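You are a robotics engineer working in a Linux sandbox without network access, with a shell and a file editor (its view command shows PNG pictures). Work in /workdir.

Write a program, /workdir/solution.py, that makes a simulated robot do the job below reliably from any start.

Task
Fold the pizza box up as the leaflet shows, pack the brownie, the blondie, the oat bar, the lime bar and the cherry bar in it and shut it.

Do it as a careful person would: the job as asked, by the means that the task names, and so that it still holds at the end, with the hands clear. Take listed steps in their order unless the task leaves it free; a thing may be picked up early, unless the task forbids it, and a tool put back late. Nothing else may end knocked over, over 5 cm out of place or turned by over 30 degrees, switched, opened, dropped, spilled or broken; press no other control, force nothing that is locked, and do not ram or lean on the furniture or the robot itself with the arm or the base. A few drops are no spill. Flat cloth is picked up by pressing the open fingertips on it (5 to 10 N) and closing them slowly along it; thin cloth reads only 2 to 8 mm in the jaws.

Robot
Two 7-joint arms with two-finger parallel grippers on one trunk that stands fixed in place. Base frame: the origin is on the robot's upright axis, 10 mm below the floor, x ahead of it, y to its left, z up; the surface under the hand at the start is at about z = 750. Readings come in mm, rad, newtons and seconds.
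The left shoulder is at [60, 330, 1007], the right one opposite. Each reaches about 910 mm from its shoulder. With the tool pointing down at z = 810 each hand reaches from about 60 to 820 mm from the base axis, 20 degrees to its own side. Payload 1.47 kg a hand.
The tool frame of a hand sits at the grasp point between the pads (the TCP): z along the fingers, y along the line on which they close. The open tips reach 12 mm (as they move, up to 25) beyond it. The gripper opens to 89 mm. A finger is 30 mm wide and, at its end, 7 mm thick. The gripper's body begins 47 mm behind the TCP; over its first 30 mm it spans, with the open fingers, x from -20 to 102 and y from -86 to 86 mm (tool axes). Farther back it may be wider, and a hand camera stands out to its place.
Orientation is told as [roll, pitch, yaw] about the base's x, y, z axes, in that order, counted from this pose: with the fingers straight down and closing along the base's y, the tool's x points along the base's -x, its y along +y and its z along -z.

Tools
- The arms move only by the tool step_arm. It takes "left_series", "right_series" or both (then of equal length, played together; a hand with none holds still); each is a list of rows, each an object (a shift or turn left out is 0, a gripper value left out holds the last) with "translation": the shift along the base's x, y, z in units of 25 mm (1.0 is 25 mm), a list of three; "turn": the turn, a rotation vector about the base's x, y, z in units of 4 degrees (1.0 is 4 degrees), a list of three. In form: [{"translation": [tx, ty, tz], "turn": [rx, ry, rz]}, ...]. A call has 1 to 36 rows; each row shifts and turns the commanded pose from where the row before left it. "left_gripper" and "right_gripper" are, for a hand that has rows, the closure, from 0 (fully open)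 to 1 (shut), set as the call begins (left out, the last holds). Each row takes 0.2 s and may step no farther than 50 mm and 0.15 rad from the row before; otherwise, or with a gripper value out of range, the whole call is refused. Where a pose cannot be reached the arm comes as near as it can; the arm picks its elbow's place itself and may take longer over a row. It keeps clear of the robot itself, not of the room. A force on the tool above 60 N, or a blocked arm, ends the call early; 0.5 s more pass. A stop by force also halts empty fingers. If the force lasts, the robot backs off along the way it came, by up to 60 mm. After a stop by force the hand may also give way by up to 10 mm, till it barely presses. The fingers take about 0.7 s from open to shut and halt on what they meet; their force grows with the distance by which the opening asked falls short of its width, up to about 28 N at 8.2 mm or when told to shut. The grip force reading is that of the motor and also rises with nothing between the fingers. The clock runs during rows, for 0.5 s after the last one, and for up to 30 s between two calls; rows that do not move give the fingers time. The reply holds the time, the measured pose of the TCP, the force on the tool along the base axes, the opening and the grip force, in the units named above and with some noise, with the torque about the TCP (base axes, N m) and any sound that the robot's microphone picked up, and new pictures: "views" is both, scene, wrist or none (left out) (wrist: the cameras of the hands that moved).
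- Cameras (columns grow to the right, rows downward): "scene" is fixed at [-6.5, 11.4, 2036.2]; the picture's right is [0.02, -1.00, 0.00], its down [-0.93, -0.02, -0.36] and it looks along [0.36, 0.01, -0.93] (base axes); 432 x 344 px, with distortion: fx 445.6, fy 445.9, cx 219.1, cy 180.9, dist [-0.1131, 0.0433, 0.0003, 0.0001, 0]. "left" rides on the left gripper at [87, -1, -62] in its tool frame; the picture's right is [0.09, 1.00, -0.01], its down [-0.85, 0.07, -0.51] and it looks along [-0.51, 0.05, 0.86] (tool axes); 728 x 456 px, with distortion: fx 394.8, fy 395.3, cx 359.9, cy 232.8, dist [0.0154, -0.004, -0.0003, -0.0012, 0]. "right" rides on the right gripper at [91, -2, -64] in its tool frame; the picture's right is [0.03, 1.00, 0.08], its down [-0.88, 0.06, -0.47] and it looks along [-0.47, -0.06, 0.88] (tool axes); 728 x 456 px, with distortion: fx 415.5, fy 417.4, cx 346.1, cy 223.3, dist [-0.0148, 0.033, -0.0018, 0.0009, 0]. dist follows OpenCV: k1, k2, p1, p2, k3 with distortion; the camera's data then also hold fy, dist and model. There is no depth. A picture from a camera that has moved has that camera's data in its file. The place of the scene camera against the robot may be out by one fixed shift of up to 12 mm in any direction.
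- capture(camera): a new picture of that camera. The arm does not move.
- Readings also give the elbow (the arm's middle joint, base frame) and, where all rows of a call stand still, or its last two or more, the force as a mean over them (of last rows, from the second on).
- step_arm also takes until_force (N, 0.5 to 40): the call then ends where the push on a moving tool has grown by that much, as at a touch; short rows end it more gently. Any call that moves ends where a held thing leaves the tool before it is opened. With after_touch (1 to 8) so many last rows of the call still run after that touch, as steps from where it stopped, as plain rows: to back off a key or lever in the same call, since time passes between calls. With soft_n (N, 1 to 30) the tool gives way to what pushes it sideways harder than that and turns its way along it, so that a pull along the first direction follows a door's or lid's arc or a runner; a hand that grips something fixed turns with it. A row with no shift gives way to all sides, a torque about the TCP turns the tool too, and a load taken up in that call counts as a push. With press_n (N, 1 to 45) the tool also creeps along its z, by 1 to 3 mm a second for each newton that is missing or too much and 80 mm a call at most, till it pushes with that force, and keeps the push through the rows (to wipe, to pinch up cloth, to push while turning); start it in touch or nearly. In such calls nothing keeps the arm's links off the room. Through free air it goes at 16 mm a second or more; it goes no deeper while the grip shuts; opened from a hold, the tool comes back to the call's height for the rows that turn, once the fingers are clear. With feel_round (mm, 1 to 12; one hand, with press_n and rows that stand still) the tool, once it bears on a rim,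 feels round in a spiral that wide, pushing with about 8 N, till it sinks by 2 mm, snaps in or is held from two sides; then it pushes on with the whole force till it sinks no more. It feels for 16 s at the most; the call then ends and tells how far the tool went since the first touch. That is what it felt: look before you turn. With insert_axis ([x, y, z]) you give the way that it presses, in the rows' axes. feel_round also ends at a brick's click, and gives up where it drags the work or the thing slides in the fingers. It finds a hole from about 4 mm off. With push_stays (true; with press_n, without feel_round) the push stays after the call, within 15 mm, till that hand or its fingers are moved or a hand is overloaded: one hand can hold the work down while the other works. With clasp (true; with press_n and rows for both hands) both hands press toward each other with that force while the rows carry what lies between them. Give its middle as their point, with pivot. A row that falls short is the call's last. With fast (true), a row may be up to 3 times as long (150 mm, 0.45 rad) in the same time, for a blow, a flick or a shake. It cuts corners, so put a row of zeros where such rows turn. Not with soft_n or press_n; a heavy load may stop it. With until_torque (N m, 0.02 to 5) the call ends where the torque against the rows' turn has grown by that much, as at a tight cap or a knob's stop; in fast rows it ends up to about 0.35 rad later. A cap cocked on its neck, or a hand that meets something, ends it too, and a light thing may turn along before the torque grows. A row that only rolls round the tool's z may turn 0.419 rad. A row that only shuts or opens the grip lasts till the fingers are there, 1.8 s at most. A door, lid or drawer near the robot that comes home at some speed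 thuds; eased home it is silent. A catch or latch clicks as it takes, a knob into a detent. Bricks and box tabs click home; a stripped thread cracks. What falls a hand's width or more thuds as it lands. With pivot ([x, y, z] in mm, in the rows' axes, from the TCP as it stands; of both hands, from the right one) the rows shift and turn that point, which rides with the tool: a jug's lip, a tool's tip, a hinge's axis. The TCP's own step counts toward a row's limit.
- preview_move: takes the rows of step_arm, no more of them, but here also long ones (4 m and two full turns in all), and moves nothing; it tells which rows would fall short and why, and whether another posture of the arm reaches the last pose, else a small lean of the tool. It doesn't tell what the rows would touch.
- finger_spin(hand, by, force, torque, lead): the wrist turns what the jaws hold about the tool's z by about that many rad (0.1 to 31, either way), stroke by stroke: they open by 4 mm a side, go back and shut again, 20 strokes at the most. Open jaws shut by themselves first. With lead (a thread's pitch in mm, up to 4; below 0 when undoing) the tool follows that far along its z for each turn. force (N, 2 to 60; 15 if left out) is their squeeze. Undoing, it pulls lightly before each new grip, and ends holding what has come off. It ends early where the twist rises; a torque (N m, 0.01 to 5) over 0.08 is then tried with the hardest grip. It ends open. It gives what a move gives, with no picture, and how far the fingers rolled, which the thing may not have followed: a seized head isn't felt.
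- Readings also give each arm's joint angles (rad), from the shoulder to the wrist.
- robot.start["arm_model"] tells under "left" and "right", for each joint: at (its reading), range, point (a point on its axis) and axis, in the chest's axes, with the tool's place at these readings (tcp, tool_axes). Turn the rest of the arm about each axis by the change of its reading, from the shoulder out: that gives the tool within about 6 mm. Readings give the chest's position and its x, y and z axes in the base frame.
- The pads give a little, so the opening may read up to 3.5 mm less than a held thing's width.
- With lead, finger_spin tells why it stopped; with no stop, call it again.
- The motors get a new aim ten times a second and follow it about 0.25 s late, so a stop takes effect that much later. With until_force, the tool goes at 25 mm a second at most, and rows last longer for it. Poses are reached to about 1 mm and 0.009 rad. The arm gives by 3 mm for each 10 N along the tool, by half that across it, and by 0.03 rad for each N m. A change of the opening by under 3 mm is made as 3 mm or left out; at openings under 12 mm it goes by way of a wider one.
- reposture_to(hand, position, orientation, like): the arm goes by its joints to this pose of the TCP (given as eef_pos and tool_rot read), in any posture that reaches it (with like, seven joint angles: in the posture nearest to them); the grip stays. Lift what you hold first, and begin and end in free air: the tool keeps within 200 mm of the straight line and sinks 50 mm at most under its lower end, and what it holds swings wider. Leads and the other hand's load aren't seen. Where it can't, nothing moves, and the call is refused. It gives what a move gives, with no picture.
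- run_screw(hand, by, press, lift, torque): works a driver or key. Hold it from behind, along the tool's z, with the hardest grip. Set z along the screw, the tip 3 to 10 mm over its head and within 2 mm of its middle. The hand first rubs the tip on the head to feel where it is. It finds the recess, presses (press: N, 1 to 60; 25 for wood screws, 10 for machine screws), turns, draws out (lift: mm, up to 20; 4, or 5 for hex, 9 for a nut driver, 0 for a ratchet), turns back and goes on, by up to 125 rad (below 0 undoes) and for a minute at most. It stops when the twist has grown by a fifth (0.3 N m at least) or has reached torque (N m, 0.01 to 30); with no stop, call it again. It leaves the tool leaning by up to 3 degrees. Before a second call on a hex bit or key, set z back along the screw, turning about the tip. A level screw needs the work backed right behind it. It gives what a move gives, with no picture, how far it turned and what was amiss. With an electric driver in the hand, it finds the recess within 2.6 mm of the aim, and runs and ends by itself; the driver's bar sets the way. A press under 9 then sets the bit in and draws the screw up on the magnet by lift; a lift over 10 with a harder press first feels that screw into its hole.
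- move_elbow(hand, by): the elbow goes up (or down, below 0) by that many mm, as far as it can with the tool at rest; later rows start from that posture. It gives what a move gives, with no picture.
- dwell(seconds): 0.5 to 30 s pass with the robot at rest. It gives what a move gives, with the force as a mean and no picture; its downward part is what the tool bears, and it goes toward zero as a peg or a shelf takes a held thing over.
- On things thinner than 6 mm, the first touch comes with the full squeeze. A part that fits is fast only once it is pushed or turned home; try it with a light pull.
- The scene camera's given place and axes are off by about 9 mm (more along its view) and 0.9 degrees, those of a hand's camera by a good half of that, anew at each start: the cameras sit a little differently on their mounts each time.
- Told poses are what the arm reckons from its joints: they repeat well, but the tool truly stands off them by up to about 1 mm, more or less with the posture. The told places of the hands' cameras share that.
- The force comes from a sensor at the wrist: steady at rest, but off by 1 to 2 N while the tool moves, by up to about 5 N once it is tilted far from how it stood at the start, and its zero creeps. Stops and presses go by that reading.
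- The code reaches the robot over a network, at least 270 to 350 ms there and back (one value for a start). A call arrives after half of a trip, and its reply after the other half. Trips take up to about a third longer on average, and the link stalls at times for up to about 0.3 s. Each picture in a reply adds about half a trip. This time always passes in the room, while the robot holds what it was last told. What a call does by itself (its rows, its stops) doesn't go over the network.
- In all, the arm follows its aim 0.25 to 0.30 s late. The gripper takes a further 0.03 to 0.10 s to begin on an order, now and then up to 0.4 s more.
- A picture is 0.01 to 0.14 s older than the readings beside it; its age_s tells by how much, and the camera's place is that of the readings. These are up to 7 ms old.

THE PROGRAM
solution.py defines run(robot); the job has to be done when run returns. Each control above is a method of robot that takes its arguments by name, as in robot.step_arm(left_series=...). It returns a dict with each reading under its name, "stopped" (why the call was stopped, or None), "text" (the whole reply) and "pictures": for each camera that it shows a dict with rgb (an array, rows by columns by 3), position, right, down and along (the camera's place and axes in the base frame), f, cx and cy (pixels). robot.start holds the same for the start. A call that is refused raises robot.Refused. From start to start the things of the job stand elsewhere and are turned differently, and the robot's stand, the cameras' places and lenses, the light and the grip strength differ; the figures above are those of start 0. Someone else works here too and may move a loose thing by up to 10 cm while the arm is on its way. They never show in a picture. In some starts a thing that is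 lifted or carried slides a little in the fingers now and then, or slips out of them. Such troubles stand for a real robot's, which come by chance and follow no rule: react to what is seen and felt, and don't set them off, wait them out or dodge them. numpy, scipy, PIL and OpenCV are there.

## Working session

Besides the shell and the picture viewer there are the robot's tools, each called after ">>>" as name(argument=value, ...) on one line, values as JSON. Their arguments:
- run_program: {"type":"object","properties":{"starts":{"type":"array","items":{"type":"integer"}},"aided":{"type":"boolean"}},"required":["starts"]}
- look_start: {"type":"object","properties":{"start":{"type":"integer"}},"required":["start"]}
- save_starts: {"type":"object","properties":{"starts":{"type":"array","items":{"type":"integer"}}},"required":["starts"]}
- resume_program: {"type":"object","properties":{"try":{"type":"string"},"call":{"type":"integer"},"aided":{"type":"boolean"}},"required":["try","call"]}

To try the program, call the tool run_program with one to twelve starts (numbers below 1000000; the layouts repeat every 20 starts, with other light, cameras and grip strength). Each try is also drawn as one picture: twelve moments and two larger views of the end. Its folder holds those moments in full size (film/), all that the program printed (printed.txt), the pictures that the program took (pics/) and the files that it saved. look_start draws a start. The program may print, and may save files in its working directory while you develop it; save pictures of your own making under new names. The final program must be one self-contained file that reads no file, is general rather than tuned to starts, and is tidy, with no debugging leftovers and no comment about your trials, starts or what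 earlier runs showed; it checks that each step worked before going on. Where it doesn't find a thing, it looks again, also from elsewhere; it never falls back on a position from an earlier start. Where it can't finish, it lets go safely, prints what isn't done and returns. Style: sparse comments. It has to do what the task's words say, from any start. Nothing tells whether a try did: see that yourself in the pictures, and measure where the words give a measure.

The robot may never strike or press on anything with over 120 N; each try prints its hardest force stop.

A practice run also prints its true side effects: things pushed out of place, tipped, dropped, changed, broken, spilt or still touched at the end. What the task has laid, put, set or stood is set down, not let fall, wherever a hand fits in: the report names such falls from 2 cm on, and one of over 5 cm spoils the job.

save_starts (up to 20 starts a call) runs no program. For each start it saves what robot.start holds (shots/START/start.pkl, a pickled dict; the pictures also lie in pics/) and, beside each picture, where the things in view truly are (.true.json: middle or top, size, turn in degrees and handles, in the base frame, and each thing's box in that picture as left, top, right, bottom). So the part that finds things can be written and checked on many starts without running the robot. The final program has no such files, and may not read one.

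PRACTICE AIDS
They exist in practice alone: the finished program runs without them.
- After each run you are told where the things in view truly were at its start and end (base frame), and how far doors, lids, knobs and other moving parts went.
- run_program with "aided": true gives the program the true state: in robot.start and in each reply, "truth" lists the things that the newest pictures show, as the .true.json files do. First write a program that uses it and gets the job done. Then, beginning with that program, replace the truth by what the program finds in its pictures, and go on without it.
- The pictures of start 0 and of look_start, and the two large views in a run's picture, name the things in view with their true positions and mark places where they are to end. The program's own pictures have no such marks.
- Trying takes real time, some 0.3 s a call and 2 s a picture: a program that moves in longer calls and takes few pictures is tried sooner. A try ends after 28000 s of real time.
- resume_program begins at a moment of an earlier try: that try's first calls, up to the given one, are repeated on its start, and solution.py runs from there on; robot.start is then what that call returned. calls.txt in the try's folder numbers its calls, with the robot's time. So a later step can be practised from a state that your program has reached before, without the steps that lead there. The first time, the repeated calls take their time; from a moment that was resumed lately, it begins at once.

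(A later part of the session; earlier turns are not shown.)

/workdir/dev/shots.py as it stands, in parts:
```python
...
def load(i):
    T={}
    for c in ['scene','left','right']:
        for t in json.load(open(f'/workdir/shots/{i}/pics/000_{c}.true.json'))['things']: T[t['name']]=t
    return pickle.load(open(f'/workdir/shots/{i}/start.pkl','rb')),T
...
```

```bash
cd /workdir && cut -c1-420 runs/068_start6/printed.txt | head -14
```

```text
free 70 69.9 0.0; free 60 59.9 0.0; free 56 55.9 0.1; free 52 52.1 0.1; free 48 48.1 0.0; free 44 44.0 0.1; free 40 40.0 0.1; free 44 44.0 0.1; free 60 59.9 0.1; 
blondie [44.0, 44.0, 22.0] [-0.2 -0.1 -0.1]: -2 o45.9 g0.1; -1 o44.8 g0.1; 0 o44.0 g0.0; 1 o43.2 g1.0; 
  lifted [-0.12, -0.02, -0.29] 43.2 1.1 [692.0, -168.0, 765.0]
cherry bar [44.0, 44.0, 24.0] [-0.1  0.1 -0.1]: -2 o46.4 g0.0; -1 o45.1 g0.0; 0 o44.3 g0.0; 1 o43.5 g0.4; 2 o42.9 g1.9; 
  lifted [0.01, -0.03, -0.42] 42.9 2.5 [694.0, -77.0, 766.0]
!! STOP out of reach {'right': (array([668. , -16. , 797.2,   0. ,   0. , -93. ]), array([670.2, -21.9, 857.4,  -0. ,  -0.2, -91. ]), array([-0.1,  0.6, -0.4]))} ['time_s: 63.2', 'right hand out of reach, approached as far as the arm can: row 4 (row 4: joint 1 at its end (1 is at the shoulder); short by 7.0 mm and 0.035 rad)']
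brownie [45.0, 45.0, 21.0] [0.2 0.1 0. ]: -2 o46.4 g0.0; -1 o46.4 g0.1; 0 o45.6 g0.1; 1 o44.3 g0.6; 2 o43.2 g0.8; 3 o42.9 g1.2; 
  lifted [0.04, -0.12, -0.26] 42.9 1.1 [668.0, -16.0, 765.0]
!! STOP out of reach {'right': (array([668. , -16. , 857.2,   0. ,   0. , -93. ]), array([668.2, -16.8, 837.8,   0. ,  -0. , -93. ]), array([ 0.2, -0.2,  0.1]))} ['time_s: 88.9', 'right hand out of reach, approached as far as the arm can: row 3 (row 3: joint 1 at its end (1 is at the shoulder); short by 19.0 mm and 0.0 rad)']
!! STOP out of reach {'right': (array([681. ,  62. , 797.3,   0. ,   0. , -98. ]), array([668.1, -16.8, 837.6,  -0. ,  -0.1, -93. ]), array([0.1, 0.1, 0. ]))} ['time_s: 89.9', 'right hand out of reach, approached as far as the arm can: row 1 (row 1: joint 1 at its end (1 is at the shoulder); short by 27.0 mm and 0.035 rad)']
!! STOP out of reach {'right': (array([681. ,  62. , 771.3,   0. ,   0. , -98. ]), array([668. , -15.8, 836.8,   0. ,  -0. , -93. ]), array([ 0.1,  0. , -0.2]))} ['time_s: 91.0', 'right hand out of reach, approached as far as the arm can: row 1 (row 1: joint 1 at its end (1 is at the shoulder); short by 8.0 mm and 0.0 rad)']
lime bar [44.0, 44.0, 24.0] [ 0.1  0.  -0.2]: -2 o45.6 g0.0; -1 o44.3 g0.1; 0 o43.5 g0.1; 1 o42.4 g0.1; 2 o41.6 g0.1; 3 o40.5 g0.0; 4 o39.7 g0.0; !! STOP out of reach {'right': (array([681. ,  62. , 781.3,   0. ,   0. , -98. ]), array([668.2, -14.6, 835.7,  -0.5,  -0.1, -93.5]), array([ 0.2, -0.3,  0. ]))} ['time_s: 110.2', 'right hand out of reach, approached as far as the arm can: row 1 (row 1: joint 1 at its end (

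  lifted [0.06, -0.16, 0.04] 39.7 0.1 [681.0, 62.0, 756.0]
```

```bash
cd /workdir
cat dev/rect.py dev/shots.py; python3 - <<'EOF'
import sys; sys.path.insert(0,'/workdir/dev')
import pickle,json,numpy as np,cv2
ims=[]
for n in range(20):
    s=pickle.load(open(f'/workdir/shots/{n}/start.pkl','rb')); p=s['pictures']['scene']
    xs=np.arange(1000,100,-4.); ys=np.arange(750,-750,-4.)
    P=np.stack(np.broadcast_arrays(xs[:,None],ys[None,:],740.),-1).reshape(-1,3)
    R=np.array([p['right'],p['down'],p['along']]); K=np.array([[p['f'],0,p['cx']],[0,p.get('fy',p['f']),p['cy']],[0,0,1]])
    uv=cv2.projectPoints((P-p['position'])@R.T,np.zeros(3),np.zeros(3),K,np.array(p.get('dist',[0]*5),float))[0].reshape(len(xs),len(ys),2).astype(np.float32)
    im=cv2.remap(np.asarray(p['rgb'])[...,::-1].copy(),uv[...,0],uv[...,1],cv2.INTER_LINEAR)
    for x in range(200,1000,200):
        for y in range(-600,601,200): cv2.circle(im,(int((750-y)/4),int((1000-x)/4)),2 if y==0 else 1,(0,0,255),-1)
    cv2.putText(im,str(n),(3,16),0,.6,(0,255,255),2); ims.append(im)
cv2.imwrite('/workdir/v/a.png',np.vstack([np.hstack(ims[i:i+4]) for i in range(0,20,4)]))
print(p.keys())
EOF
```

```text
import sys; sys.path.insert(0,'/workdir/dev')
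from shots import *
exec(open('/workdir/dev/core.py').read()); exec(open('/workdir/dev/dbg.py').read())
def rect(p,F,x0,x1,y0,y1,z,s):
    X,Y=np.meshgrid(np.arange(x0,x1,1/s),np.arange(y1,y0,-1/s))
    return sample(p,F.world(np.stack([X,Y,0*X+z],-1)))
import json,pickle,numpy as np,cv2
def load(i):
    T={}
    for c in ['scene','left','right']:
        for t in json.load(open(f'/workdir/shots/{i}/pics/000_{c}.true.json'))['things']: T[t['name']]=t
    return pickle.load(open(f'/workdir/shots/{i}/start.pkl','rb')),T
def loadpic(path):
    p=json.load(open(path[:-4]+'.json')); p={k:(np.array(v) if isinstance(v,list) else v) for k,v in p.items()}
    p['rgb']=cv2.imread(path)[:,:,::-1].copy(); return p
def proj(p,P):
    d=np.asarray(P,float)-p['position']; z=d@p['along']; z=np.where(z>1,z,np.nan)
    x=d@p['right']/z; y=d@p['down']/z
    k1,k2,p1,p2,k3=p['dist']; r=x*x+y*y; s=1+r*(k1+r*(k2+r*k3))
    return np.stack([p['f']*(x*s+2*p1*x*y+p2*(r+2*x*x))+p['cx'],p['fy']*(y*s+p1*(r+2*y*y)+2*p2*x*y)+p['cy']],-1)
def sample(p,P):
    uv=np.nan_to_num(proj(p,P),nan=-99).astype(np.float32)
    return cv2.remap(p['rgb'],uv[...,0],uv[...,1],cv2.INTER_LINEAR)
dict_keys(['position', 'right', 'down', 'along', 'f', 'cx', 'cy', 'fy', 'dist', 'model', 'age_s', 'rgb'])
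```

View /workdir/v/a.png

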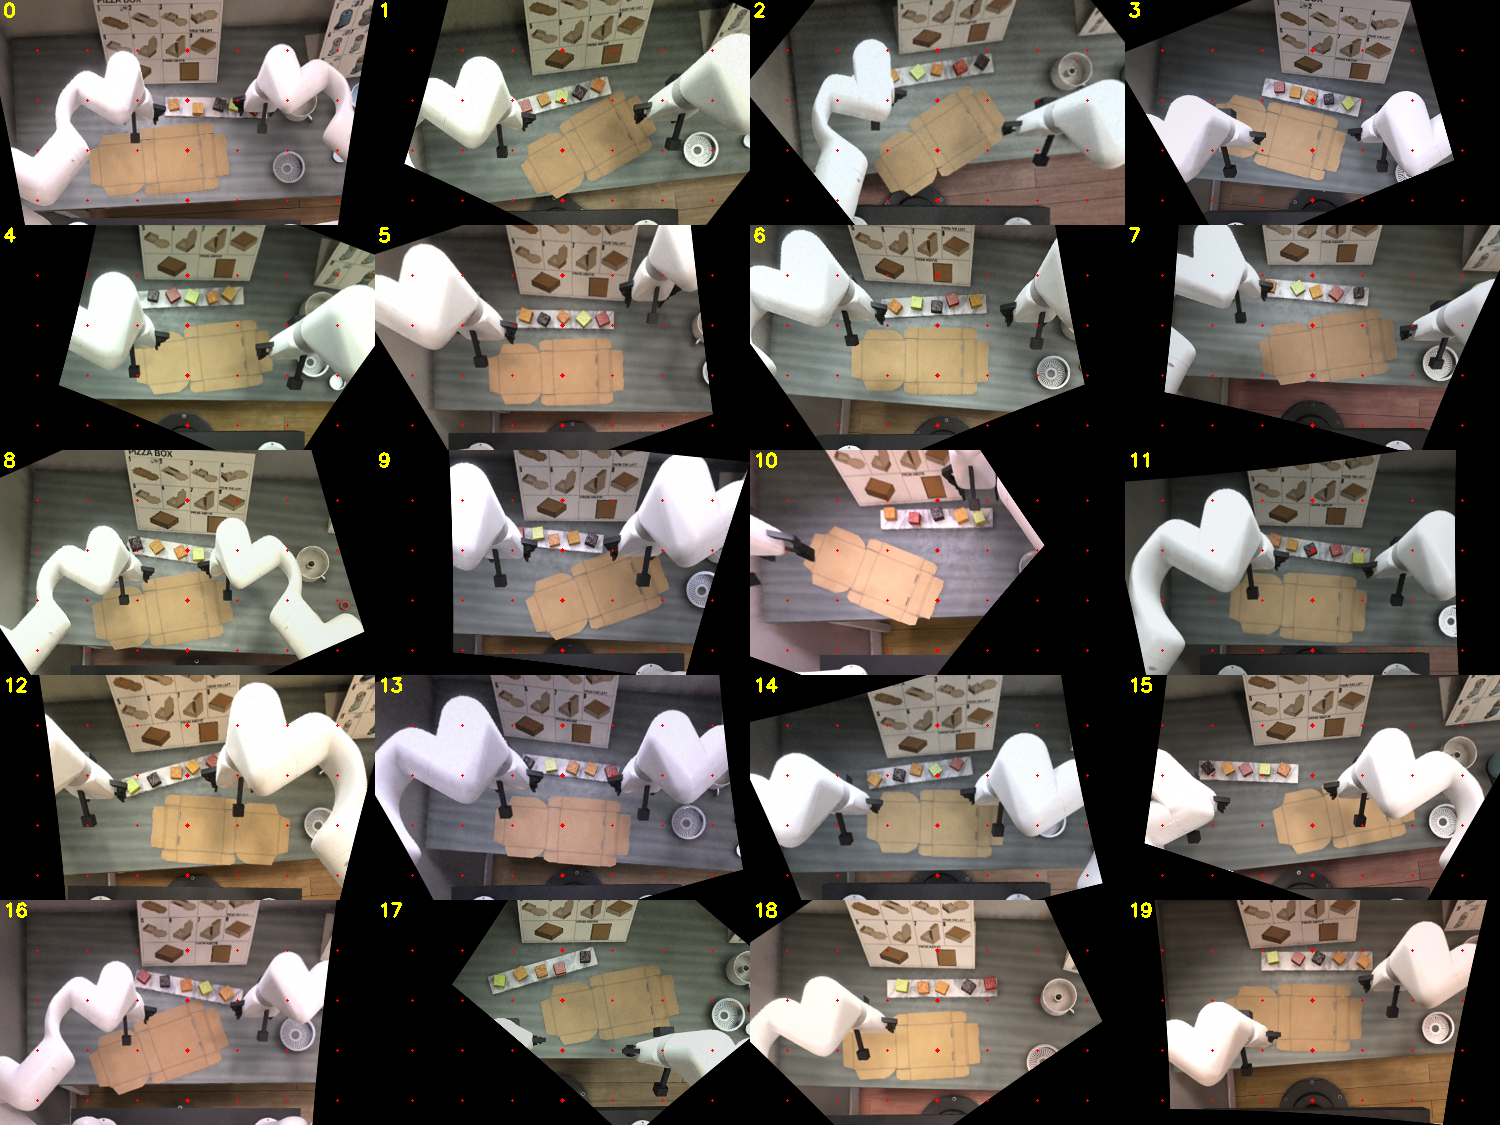

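```bash
cd /workdir && ls && cat dev/core.py
```

```text
__pycache__
dev
pics
runs
shots
solution.py
start0
v
import cv2
import numpy as np
from scipy.optimize import least_squares
from scipy.spatial.transform import Rotation

HANDS = ('left', 'right')
DOWN = np.diag([-1.0, 1.0, -1.0])
FULL_OPEN = 88.8
JOINT_GIVE = np.array([0.56, 0.95, 1.57, 1.41, 0.75, 1.03, 1.0]) * 1e-6  # rad per N mm


def vec(*a):
    return np.array(a, float)


def sind(a):
    return np.sin(np.radians(a))


def cosd(a):
    return np.cos(np.radians(a))


def turn(v):
    """Rotation matrix of a rotation vector in degrees."""
    return Rotation.from_rotvec(v, degrees=True).as_matrix()


def wrap(a, period=360.0):
    return (a + period / 2) % period - period / 2


# A pose is [x, y, z, lean_x, lean_y, yaw]: the TCP, where the tool's top leans to, and its unwrapped yaw.
def axes_of(pose):
    return turn([-pose[4], pose[3], 0]) @ turn([0, 0, pose[5]]) @ DOWN


def tip_reach(opening):
    return np.sqrt(55.0 ** 2 - (opening / 2 - 8.9) ** 2) - 30.1


class Failure(Exception):
    pass


class Frame:
    """Table frame at a thing; with mirror -1 its y axis is flipped."""

    def __init__(self, x, y, z, yaw, mirror=1):
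        self.origin, self.yaw, self.mirror = vec(x, y, z), yaw, mirror
        self.axes = turn([0, 0, yaw]) @ np.diag([1.0, mirror, 1.0])

    def world(self, p):
        return np.asarray(p, float) @ self.axes.T + self.origin

    def local(self, p):
        return (np.asarray(p, float) - self.origin) @ self.axes

    def pose(self, p, yaw=0.0, lean=(0, 0), opening=0.0, off=(0, 0)):
        """Pose that puts a fingertip point at p; off is that point's offset, in this frame, for an upright tool."""
        lean = self.axes[:2, :2] @ lean
        arm = turn([-lean[1], lean[0], 0]) @ self.axes @ vec(*off, -tip_reach(opening))
        return vec(*(self.world(p) - arm), *lean, self.yaw + self.mirror * yaw)


class Arms:
    def __init__(self, robot):
        self.robot = robot
        self.last = robot.start
        self.aim = {h: self.measured(h) for h in HANDS}

    def measured(self, hand):
        m = Rotation.from_euler('xyz', self.last[hand + '_tool_rot']).as_matrix()
        up = m[:, 2]
        lean = up[:2] / max(np.hypot(*up[:2]), 1e-9) * np.degrees(np.arctan2(np.hypot(*up[:2]), up[2]))
        flat = turn([lean[1], -lean[0], 0]) @ m
        middle = 140 if hand == 'left' else -140
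        yaw = middle + wrap(np.degrees(np.arctan2(flat[1, 0], flat[0, 0])) - middle)
        return vec(*self.last[hand + '_eef_pos'], *lean, yaw)

    def force(self, hand):
        return vec(*self.last[hand + '_wrist_force'])

    def opening(self, hand):
        return self.last[hand + '_opening']

    def tip(self, hand):
        pose = self.measured(hand)
        return pose[:3] + axes_of(pose)[:, 2] * tip_reach(self.opening(hand))

    def give(self, hand, force):
        """How far a force on the fingertips moves the hand off its aim, as a pose difference."""
        model = self.robot.start['arm_model'][hand]
        spin, shift, points, axes = np.eye(3), np.zeros(3), [], []
        for point, axis, at, now in zip(model['point'], model['axis'], model['at'], self.last[hand + '_joint angles']):
            points.append(spin @ point + shift)
            axes.append(spin @ axis)
            joint = turn(axes[-1] * np.degrees(now - at))
            spin, shift = joint @ spin, joint @ (shift - points[-1]) + points[-1]
        jacobian = np.hstack([np.cross(axes, spin @ model['tcp'] + shift - points), axes]).T
        load = np.r_[force, np.cross(axes_of(self.aim[hand])[:, 2] * 22, force)]
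        d = jacobian @ (JOINT_GIVE * (load @ jacobian)) + load * vec(0.18, 0.18, 0.24, 3e-5, 3e-5, 3e-5)
        return vec(*d[:3], *np.degrees([d[4], -d[3], d[5]]))

    def play(self, paths, openings=None, **options):
        """Runs equally long lists of poses, one row each. Returns why it stopped, or None."""
        count = len(next(iter(paths.values())))
        for first in range(0, count, 36):
            args = dict(options)
            for hand, path in paths.items():
                rows = []
                for pose in path[first:first + 36]:
                    spin = Rotation.from_matrix(axes_of(pose) @ axes_of(self.aim[hand]).T).as_rotvec(degrees=True)
                    rows.append({'translation': ((pose[:3] - self.aim[hand][:3]) / 25).tolist(),
                                 'turn': (spin / 4).tolist()})
                    self.aim[hand] = pose
                args[hand + '_series'] = rows
                if openings and openings.get(hand) is not None:
                    args[hand + '_gripper'] = float(np.clip(1 - openings[hand] / FULL_OPEN, 0, 1))
            self.last = self.robot.step_arm(**args)
            short = [h for h in paths if h + ' hand out of reach' in self.last['text']]
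            self.aim.update({h: self.measured(h) for h in (HANDS if self.last['stopped'] else short)})
            if self.last['stopped'] or short:
                return self.last['stopped'] or 'out of reach'
        return None

    def line(self, hand, poses, step=40.0, degrees=7.5):
        path, here = [], self.aim[hand]
        for pose in poses:
            d = pose - here
            n = max(1, int(np.ceil(max(np.linalg.norm(d[:3]) / step, np.linalg.norm(d[3:]) / degrees))))
            path += [here + d * i / n for i in range(1, n + 1)]
            here = pose
        return path

    def move(self, hand, *poses, step=40.0, opening=None, **options):
        return self.play({hand: self.line(hand, poses, step)}, {hand: opening}, **options)

    def shift(self, hand, by, **options):
        return self.move(hand, self.aim[hand] + vec(*by, 0, 0, 0), **options)

    def rest(self, hand, rows=2, opening=None, **options):
        return self.play({hand: [self.aim[hand]] * rows}, {hand: opening}, **options)

    def both(self, *stations, step=40.0, openings=None, **options):
        """Moves both hands in step through stations, each a dict of poses."""
        paths, here = {h: [] for h in stations[0]}, dict(self.aim)
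        for station in stations:
            d = {h: station[h] - here[h] for h in paths}
            n = max(1, *(int(np.ceil(max(np.linalg.norm(v[:3]) / step, np.linalg.norm(v[3:]) / 7.5))) for v in d.values()))
            for h in paths:
                paths[h] += [here[h] + d[h] * i / n for i in range(1, n + 1)]
            here = station
        return self.play(paths, openings, **options)
```

```bash
cd /workdir && cat dev/dbg.py dev/fold.py dev/mk.sh dev/shots.py dev/rect.py dev/mont.py
```

```text
np.set_printoptions(precision=1, suppress=True, linewidth=200)
PIV = {'back wall': (0, 91.5), 'front wall': (0, -91.5), 'left side': (-86.5, 0), 'right side': (86.5, 0)}
PIV2 = {'lid': (0, 139.7), 'lid flap': (0, 313), 'left lid wing': (-81.7, 226.5), 'right lid wing': (81.7, 226.5)}
SHORT = {'left side': 'Ls', 'right side': 'Rs', 'left front ear': 'Lfe', 'right front ear': 'Rfe', 'left back ear': 'Lbe', 'right back ear': 'Rbe', 'front wall': 'fw', 'wall top': 'wt',
         'inner wall': 'iw', 'back wall': 'bw', 'lid': 'lid', 'left lid wing': 'Lw', 'right lid wing': 'Rw', 'lid flap': 'fl'}

def truth(robot, cams=('scene',)):
    T = {}
    for c in cams:
        for t in robot.capture(camera=c).get('truth') or []: T[t['name']] = t
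    return T

def angles(T):
    return ' '.join('%s=%.1f' % (s, T['pizza box ' + n]['now']) for n, s in SHORT.items() if 'pizza box ' + n in T and abs(T['pizza box ' + n]['now']) > .7)

def true_frame(T, z=None):
    A = []; B = []
    if 'pizza box' in T: A.append((0, 0)); B.append(T['pizza box']['centre'][:2])
    piv = dict(PIV)
    if abs(T.get('pizza box back wall', {}).get('now', 9)) < 2 and abs(T.get('pizza box lid', {}).get('now', 9)) < 2: piv.update(PIV2)
    for n, q in piv.items():
        if 'pizza box ' + n in T: A.append(q); B.append(T['pizza box ' + n]['pivot'][:2])
    if len(A) < 2: return None
    A = np.array(A, float); B = np.array(B, float)
    a = (A - A.mean(0)) @ [1, 1j]; b = (B - B.mean(0)) @ [1, 1j]
    w = np.angle((b * a.conj()).sum())
    c = B.mean(0) @ [1, 1j] - np.exp(1j * w) * (A.mean(0) @ [1, 1j])
    w = np.degrees(w)
    return Frame(c.real, c.imag, T['pizza box']['foot_top_z'][0] if z is None else z, wrap(w, 180), 1 if abs(w) < 90 else -1)

def log(job, tag, hand, cams=()):
    a = job.arms; F = job.box
    T = {t['name']: t for t in a.last.get('truth') or []} if a.last.get('pictures') else {}
    T.update(truth(a.robot, cams))
    ex = [l[:330] for l in a.last['text'].split('\n') if not l.startswith(('left_', 'right_', 'chest', 'time_s', 'left joints', 'right joints', 'stops so far')) and 'as much as was asked' not in l]
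    G = true_frame(T, F.origin[2]) if T else None
    print('%s t=%.0f' % (tag, a.last['time_s']), F.local(a.tip(hand)), 'F', a.force(hand) @ F.axes, 'o%.1f' % a.opening(hand), 'oth', a.force('left' if hand == 'right' else 'right') @ F.axes, angles(T),
          ('box %s %.1f' % (F.local(G.origin)[:2], G.yaw - F.yaw)) if G else '', ex or '')
    return T

def preview(a, hand, *poses):
    rows = []; here = a.aim[hand]
    for pose in poses:
        n = int(abs(pose[5] - here[5]) // 90 + 1)
        for p in [here + (pose - here) * i / n for i in range(1, n + 1)]:
            rows.append({'translation': ((p[:3] - here[:3]) / 25).tolist(), 'turn': (Rotation.from_matrix(axes_of(p) @ axes_of(here).T).as_rotvec(degrees=True) / 4).tolist()}); here = p
    return a.robot.preview_move(**{hand + '_series': rows})

def front_log(j, tag):
    a, F, A = j.arms, j.box, j.A
    T = {t['name']: t for t in a.last.get('truth') or []}
    G = true_frame(T, F.origin[2])
    ex = [l[:200] for l in a.last['text'].split('\n') if not l.startswith(('left_', 'right_', 'chest', 'time_s', 'left joints', 'right joints', 'stops so far')) and 'as much as was asked' not in l]
    g = lambda n: T.get('pizza box ' + n, {}).get('now', np.nan)
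    print(tag, F.local(a.tip(A)), a.force(A) @ F.axes, 'o%.1f' % a.opening(A), 'B', a.force(j.B) @ F.axes, 'fw %.1f wt %.1f iw %.1f' % (g('front wall'), g('wall top'), g('inner wall')),
          'S %.1f %.1f ears %.0f %.0f' % (g('left side'), g('right side'), g('left front ear'), g('right front ear')), (F.local(G.origin)[:2], round(G.yaw - F.yaw, 1).item()) if G else '', ex or '')

_play = Arms.play
def _logged(self, paths, openings=None, **options):
    why = _play(self, paths, openings, **options)
    if why and 'until_force' not in options:
        print('!! STOP', why, {h: (p[-1], self.measured(h), self.force(h)) for h, p in paths.items()}, [l[:300] for l in self.last['text'].split('\n') if not l.startswith(('left_', 'right_', 'chest', 'left joints', 'right joints'))])
    return why
Arms.play = _logged


class Job:
    def __init__(self, robot, z=None):
        self.arms = a = Arms(robot)
        a.aim = {h: a.aim[h] - a.give(h, a.force(h)) for h in HANDS}
        self.box = true_frame(truth(robot, ('scene',) if z is None else ('scene', 'left', 'right')), z)
        self.A, self.B = ('right', 'left') if self.box.mirror > 0 else ('left', 'right')

    def relocate(self):
        self.box = true_frame(truth(self.arms.robot, ('scene', 'left', 'right')), self.box.origin[2]) or self.box

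    def pair(self, x, z, lean=0, y=0):
        F = self.box
        return {self.A: F.pose((-x, y, z), 0, (-lean, 0), 0, (15, 0)), self.B: F.pose((x, y, z), 180, (lean, 0), 0, (-15, 0))}

    def press(self, hand, x, y, force, lean=12):
        a, F = self.arms, self.box
        s = 1 if hand == self.B else -1
        P = lambda z: F.pose((x, y, z), 270 * s, (0, lean * s), 0, (0, 15 * s))
        a.move(hand, P(90), P(10), opening=0)
        give = a.give(hand, vec(0, 0, force))
        if a.move(hand, P(3) - give * min(1, 35 / np.linalg.norm(give[:3])), step=5): raise Failure('press')

    def up(self, hand, z=90):
        a = self.arms
        a.move(hand, a.measured(hand), a.measured(hand) + vec(0, 0, z - self.box.local(a.tip(hand))[2], 0, 0, 0))
        a.aim[hand] = a.measured(hand)

    def sides(self):
        a, F, A, B = self.arms, self.box, self.A, self.B
        a.both(self.pair(139, 150), self.pair(139, 10), openings={A: 0, B: 0})
        a.aim = {h: a.measured(h) for h in HANDS}
        def arc(t, n, down=0):
            S = self.pair(86.5 + 48 * cosd(t) + 1.5 * sind(t), 1.5 + 48 * sind(t) - 1.5 * cosd(t), -2)
            f = 3.5 * min(1, t / 9)
            return {h: S[h] - a.give(h, F.axes @ vec(s * (n * cosd(t) + f * sind(t)), 0, n * sind(t) - f * cosd(t) + down)) for h, s in ((A, -1), (B, 1))}
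        a.both(self.pair(138, -1))
        a.both(arc(0, 0, 3), arc(0, 8, 3), arc(0, 18, 3), arc(0, 28, 2), *[arc(t, 28) for t in range(0, 43, 6)])
        a.both(arc(42, 10), self.pair(126, 30), self.pair(137, 20), self.pair(137, 5), step=8)
        def face(t, r=38):
            if t < 90: return self.pair(86.5 + 48 * cosd(t) + 1.5 * sind(t) - 2, min(48 * sind(t) - 10, r))
            return self.pair(86.5 + r * cosd(t) - .5 * sind(t), 1.5 + r * sind(t) + .5 * cosd(t), (t - 90) / 5)
        a.both(*[face(t) for t in (20, 30, 40, 50, 60, 75, 90, 105, 120, 135)])
        T = lambda x, z: {A: F.pose((-x, -40, z), 0, (-6, -6), 0, (10, 0)), B: F.pose((x, 40, z), 180, (6, 6), 0, (-10, 0))}
        def flat(t, f):
            S = T(86.5 + 48 * cosd(t), 3 + 48 * sind(t))
            return {h: S[h] - a.give(h, vec(0, 0, f)) for h in HANDS}
        a.both(T(52, 37), flat(150, 15), flat(163, 24), step=6)
        a.robot.dwell(seconds=3)
        a.both(T(52, 37), T(75, 50), T(100, 60), T(110, 110), step=12)

    def ear(self, hand, end, s):
        a = self.arms
        def E(e, z=20, r=38):
            n = vec(s * cosd(e), end * sind(e))
            p = vec(s * 86.5, end * 88) + r * vec(-s * sind(e), end * cosd(e)) + n * (1.5 + np.abs(n) @ (15, 6))
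            return self.box.pose((*p, z), 180 * end)
        a.move(hand, E(-75, 75), E(-75), opening=0)
        a.move(hand, *[E(e) for e in range(-60, 121, 15)], E(135, 15), E(150, 10), E(163, 9), *[E(172, 9)] * 7, views='wrist'); log(self, 'flat', hand)
        a.move(hand, E(160, 10), E(140, 15), E(120), E(100), E(80), E(60), E(60, 75), views='wrist'); log(self, 'rel', hand)

    def square_sides(self):
        a, F = self.arms, self.box
        for s in (1, -1):
            S = lambda x, z: F.pose((s * x, -60, z), -270, (0, 0), 0, (-s * 6, 0))
            a.move(self.A, S(108, 75), S(108, 34), S(92, 34), S(86, 34), S(86, 34), S(100, 34), S(100, 75), step=20)

    def pry_front(self):
        a, F, A = self.arms, self.box, self.A
        P = lambda y, z, lean=0: F.pose((0, y, z), -270, (0, -lean), 0, (0, 15))
        a.move(A, P(-199, 75), P(-199, 8)); a.aim[A] = a.measured(A)
        a.move(A, P(-198, -1, -2))
        def arc(t, n, down=0):
            f = 3 * min(1, t / 9); L = 53
            return P(-139.5 - L * cosd(t) - 1.5 * sind(t), 1.5 + L * sind(t) - 1.5 * cosd(t), -2) - a.give(A, F.axes @ vec(0, -(n * cosd(t) + f * sind(t)), n * sind(t) - f * cosd(t) + down))
        a.move(A, arc(0, 0, 3), arc(0, 8, 3), arc(0, 15, 3), arc(0, 19, 2), *[arc(t, 19) for t in range(0, 49, 8)])
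        a.move(A, arc(48, 8), P(-188, 34), P(-200, 20), P(-199, 5, 8), step=8)
        a.move(A, *[P(-91.5 - 92 * cosd(t), 80 * sind(t), min(4 + t, 15)) for t in (4, 10, 16, 22, 30, 40, 50, 60, 70, 80, 90)], step=10)

    def crease_wings(self):
        a, F, A, B = self.arms, self.box, self.A, self.B
        S = lambda x, z, lean=0: self.pair(x, z, lean, 240)
        a.both(S(127, 150), S(127, 10), openings={A: 0, B: 0})
        a.aim = {h: a.measured(h) for h in HANDS}
        def arc(t, n, down=0):
            p = S(81.7 + 40 * cosd(t) + 1.5 * sind(t), 1.5 + 40 * sind(t) - 1.5 * cosd(t), -2)
            f = 4 * min(1, t / 9)
            return {h: p[h] - a.give(h, F.axes @ vec(s * (n * cosd(t) + f * sind(t)), 0, n * sind(t) - f * cosd(t) + down)) for h, s in ((A, -1), (B, 1))}
        a.both(S(126, -1))
        a.both(arc(0, 0, 3), arc(0, 8, 3), arc(0, 18, 3), arc(0, 26, 2), *[arc(t, 26) for t in range(0, 43, 6)], *[arc(44, 14)] * 12, views='wrist'); log(self, 'wings', B)
        a.both(arc(42, 10), S(116, 25), S(128, 30), S(128, 120), step=8, views='wrist'); log(self, 'rel', B)

    def pry_flap(self):
        a, F, A, B = self.arms, self.box, self.A, self.B
        P = lambda y, z, lean=0: F.pose((0, y, z), 270, (0, lean), 0, (0, -15))
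        a.move(B, P(358, 90)); self.press(A, 0, 195, 42, 12)
        a.move(B, P(358, 8)); a.aim[B] = a.measured(B)
        a.move(B, P(356, -1, -2))
        def arc(t, n, down=0):
            f = 4 * min(1, t / 9); L = 39
            return P(313 + L * cosd(t) + 1.5 * sind(t), 1.5 + L * sind(t) - 1.5 * cosd(t), -2) - a.give(B, F.axes @ vec(0, (n * cosd(t) + f * sind(t)), n * sind(t) - f * cosd(t) + down))
        a.move(B, arc(0, 0, 3), arc(0, 8, 3), arc(0, 15, 3), arc(0, 22, 2), *[arc(t, 22) for t in range(0, 43, 7)], *[arc(42, 12)] * 12)
        a.move(B, arc(42, 8), P(350, 22), P(360, 14), P(359, 4, 8), step=8, views='wrist'); log(self, 'under', B)

    def raise_back(self):
        a, F, A, B = self.arms, self.box, self.A, self.B
        P = lambda y, z, lean=0: F.pose((0, y, z), 270, (0, lean), 0, (0, -15))
        self.up(A); self.press(A, 0, -60, 20, 6)
        a.move(B, *[P(91.5 + 250 * cosd(t), 238 * sind(t), min(8 + 2 * t, 22)) for t in (1, 3, 6, 10, 15, *range(20, 91, 10), 99)], step=15); log(self, 'back', B, ['scene'])
        a.move(B, *[P(91.5 + 250 * cosd(t), 238 * sind(t), 22) for t in (85, 70, 55, 45)], P(330, 170, 10), P(385, 170, 10), step=25); log(self, 'free', B, ['scene'])

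    def fold_lid_parts(self, wing=172, hold=3, flap=135):
        a, F, A, B = self.arms, self.box, self.A, self.B
        H = lambda y, z, l=12: F.pose((0, y, z), -270, (0, -l), 0, (0, 15))
        self.up(A); a.move(A, *[H(91.5 + 100 * cosd(t) - 2 * sind(t), 1.5 + 100 * sind(t) + 7 * cosd(t)) for t in (65, 50, 40, 30, 20, 10, 5)], step=10)
        a.move(A, H(191.5, 9.2) - a.give(A, vec(0, 0, 20)), step=5); log(self, 'flat', A, ['scene'])
        for hinge, out, yaw, most in (((0, 313), (0, 1), 270, flap), ((81.7, 275), (1, 0), 180, wing), ((-81.7, 275), (-1, 0), 180, wing)):
            out = vec(*out)
            P = lambda d, z, lean=0: F.pose((*(hinge + out * d), z), yaw, out * lean + vec(0, 12 * abs(out[0])), 0, -15 * out)
            def face(t, r=30):
                if t < 90: return P(39 * cosd(t) + 1.5 * sind(t) - 1, max(4, min(39 * sind(t) - 10, r)))
                return P(r * cosd(t) + .5 * sind(t), 1.5 + r * sind(t) - .5 * cosd(t), min((t - 90) / 5, 8))
            a.move(B, P(47, 75), P(47, 5), *[face(t) for t in (20, 30, 40, 50, 60, 75, 90, 105, 120, 135, 150, 165) if t < most], *[face(most) - a.give(B, vec(0, 0, 4))] * int(hold * 5), views='wrist'); log(self, 'most', B)
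            a.move(B, *[face(t) for t in (150, 135, 120, 105, 90, 75, 60) if t < most], P(30, 75), views='wrist'); log(self, 'rel', B)
        a.move(B, F.pose((0, 385, 75), 270))
        a.move(A, *[H(91.5 + 100 * cosd(t) - 2 * sind(t), 1.5 + 100 * sind(t) + 7 * cosd(t)) for t in (0, 10, 20, 30, 40, 50, 65)], H(60, 120), step=15); log(self, 'rocked', A, ['scene'])

    def close(self):
        a, F, A, B = self.arms, self.box, self.A, self.B
        def P(back, lid, r=156):
            t = back + lid
            lean = np.interp(t, (90, 150), (22, 6))
            end = vec(91.5, 1.5) + 48.2 * vec(cosd(back), sind(back)) + (r + 18) * vec(cosd(t), sind(t)) + 1.5 * vec(sind(t), -cosd(t))
            along = max(t, 90 - lean)
            return F.pose((0, *(end - 18 * vec(cosd(along), sind(along)))), 270, (0, lean), 0, (0, -15))
        H = lambda y, z: F.pose((0, y, z), -270, (0, -18), 0, (0, 15))
        a.move(A, H(-81, 110), H(-81, 60)); a.aim[A] = a.measured(A); a.move(A, H(-81, 55) - a.give(A, vec(0, 0, 10)), step=4)
        a.move(B, P(15, 0) + vec(0, 50, 0, 0, 0, 0), P(15, 0) + vec(0, 5, 0, 0, 0, 0), step=20)
        a.move(B, P(22, 0), P(30, 6), *[P(b, 12) for b in (40, 50, 60, 70, 80, 89)], P(90, 22), step=15)
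        why = a.move(B, *[P(90, l, 60 / sind(l)) for l in (25, 30, 40, 50, 60)], step=5, until_force=15, views='wrist'); log(self, 'up', B)
        if why: return
        for lid in (70, 76, 82):
            why = a.move(B, P(90, lid, 68) - a.give(B, vec(0, 0, 4)), step=3, until_force=15, views='wrist'); log(self, 'l%d' % lid, B, [A])
            if why: return
        a.move(A, H(-85, 62), H(-200, 90)); log(self, 'free', B, ['scene', A])
        a.move(B, P(90, 90, 72) - a.give(B, vec(0, 0, 5)), step=2, views='wrist'); log(self, 'l90', B)
        a.robot.dwell(seconds=4)
        a.move(B, P(90, 80, 72), P(90, 30, 100), step=6, views='wrist'); log(self, 'off', B, ['scene'])
        a.robot.dwell(seconds=20); log(self, 'later', B, ['scene', A, B])
#!/bin/bash
# usage: mk.sh files... <<< run body
cd /workdir; (for f in "$@"; do cat dev/$f.py; done; echo; echo; cat) > solution.py; python3 -m py_compile solution.py
import json,pickle,numpy as np,cv2
def load(i):
    T={}
    for c in ['scene','left','right']:
        for t in json.load(open(f'/workdir/shots/{i}/pics/000_{c}.true.json'))['things']: T[t['name']]=t
    return pickle.load(open(f'/workdir/shots/{i}/start.pkl','rb')),T
def loadpic(path):
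    p=json.load(open(path[:-4]+'.json')); p={k:(np.array(v) if isinstance(v,list) else v) for k,v in p.items()}
    p['rgb']=cv2.imread(path)[:,:,::-1].copy(); return p
def proj(p,P):
    d=np.asarray(P,float)-p['position']; z=d@p['along']; z=np.where(z>1,z,np.nan)
    x=d@p['right']/z; y=d@p['down']/z
    k1,k2,p1,p2,k3=p['dist']; r=x*x+y*y; s=1+r*(k1+r*(k2+r*k3))
    return np.stack([p['f']*(x*s+2*p1*x*y+p2*(r+2*x*x))+p['cx'],p['fy']*(y*s+p1*(r+2*y*y)+2*p2*x*y)+p['cy']],-1)
def sample(p,P):
    uv=np.nan_to_num(proj(p,P),nan=-99).astype(np.float32)
    return cv2.remap(p['rgb'],uv[...,0],uv[...,1],cv2.INTER_LINEAR)
import sys; sys.path.insert(0,'/workdir/dev')
from shots import *
exec(open('/workdir/dev/core.py').read()); exec(open('/workdir/dev/dbg.py').read())
def rect(p,F,x0,x1,y0,y1,z,s):
    X,Y=np.meshgrid(np.arange(x0,x1,1/s),np.arange(y1,y0,-1/s))
    return sample(p,F.world(np.stack([X,Y,0*X+z],-1)))
import sys,cv2,numpy as np
# usage: mont.py out cols scale flip files...
out,cols,scale,flip=sys.argv[1],int(sys.argv[2]),float(sys.argv[3]),int(sys.argv[4])
ims=[]
for f in sys.argv[5:]:
    im=cv2.imread(f)
    if flip and 'scene' not in f: im=im[::-1,::-1].copy()
    if ims: s=H/im.shape[0]
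    else: s=scale
    im=cv2.resize(im,None,fx=s,fy=s,interpolation=cv2.INTER_AREA if s<1 else cv2.INTER_CUBIC)
    if not ims: H=im.shape[0]
    cv2.putText(im,f.split('/')[-1][:-4],(3,14),0,0.5,(0,255,255),1)
    ims.append(im)
W=max(i.shape[1] for i in ims);H=max(i.shape[0] for i in ims)
ims=[cv2.copyMakeBorder(i,0,H-i.shape[0],0,W-i.shape[1],0) for i in ims]
while len(ims)%cols: ims.append(np.zeros_like(ims[0]))
cv2.imwrite(out,np.vstack([np.hstack(ims[i:i+cols]) for i in range(0,len(ims),cols)]))
```

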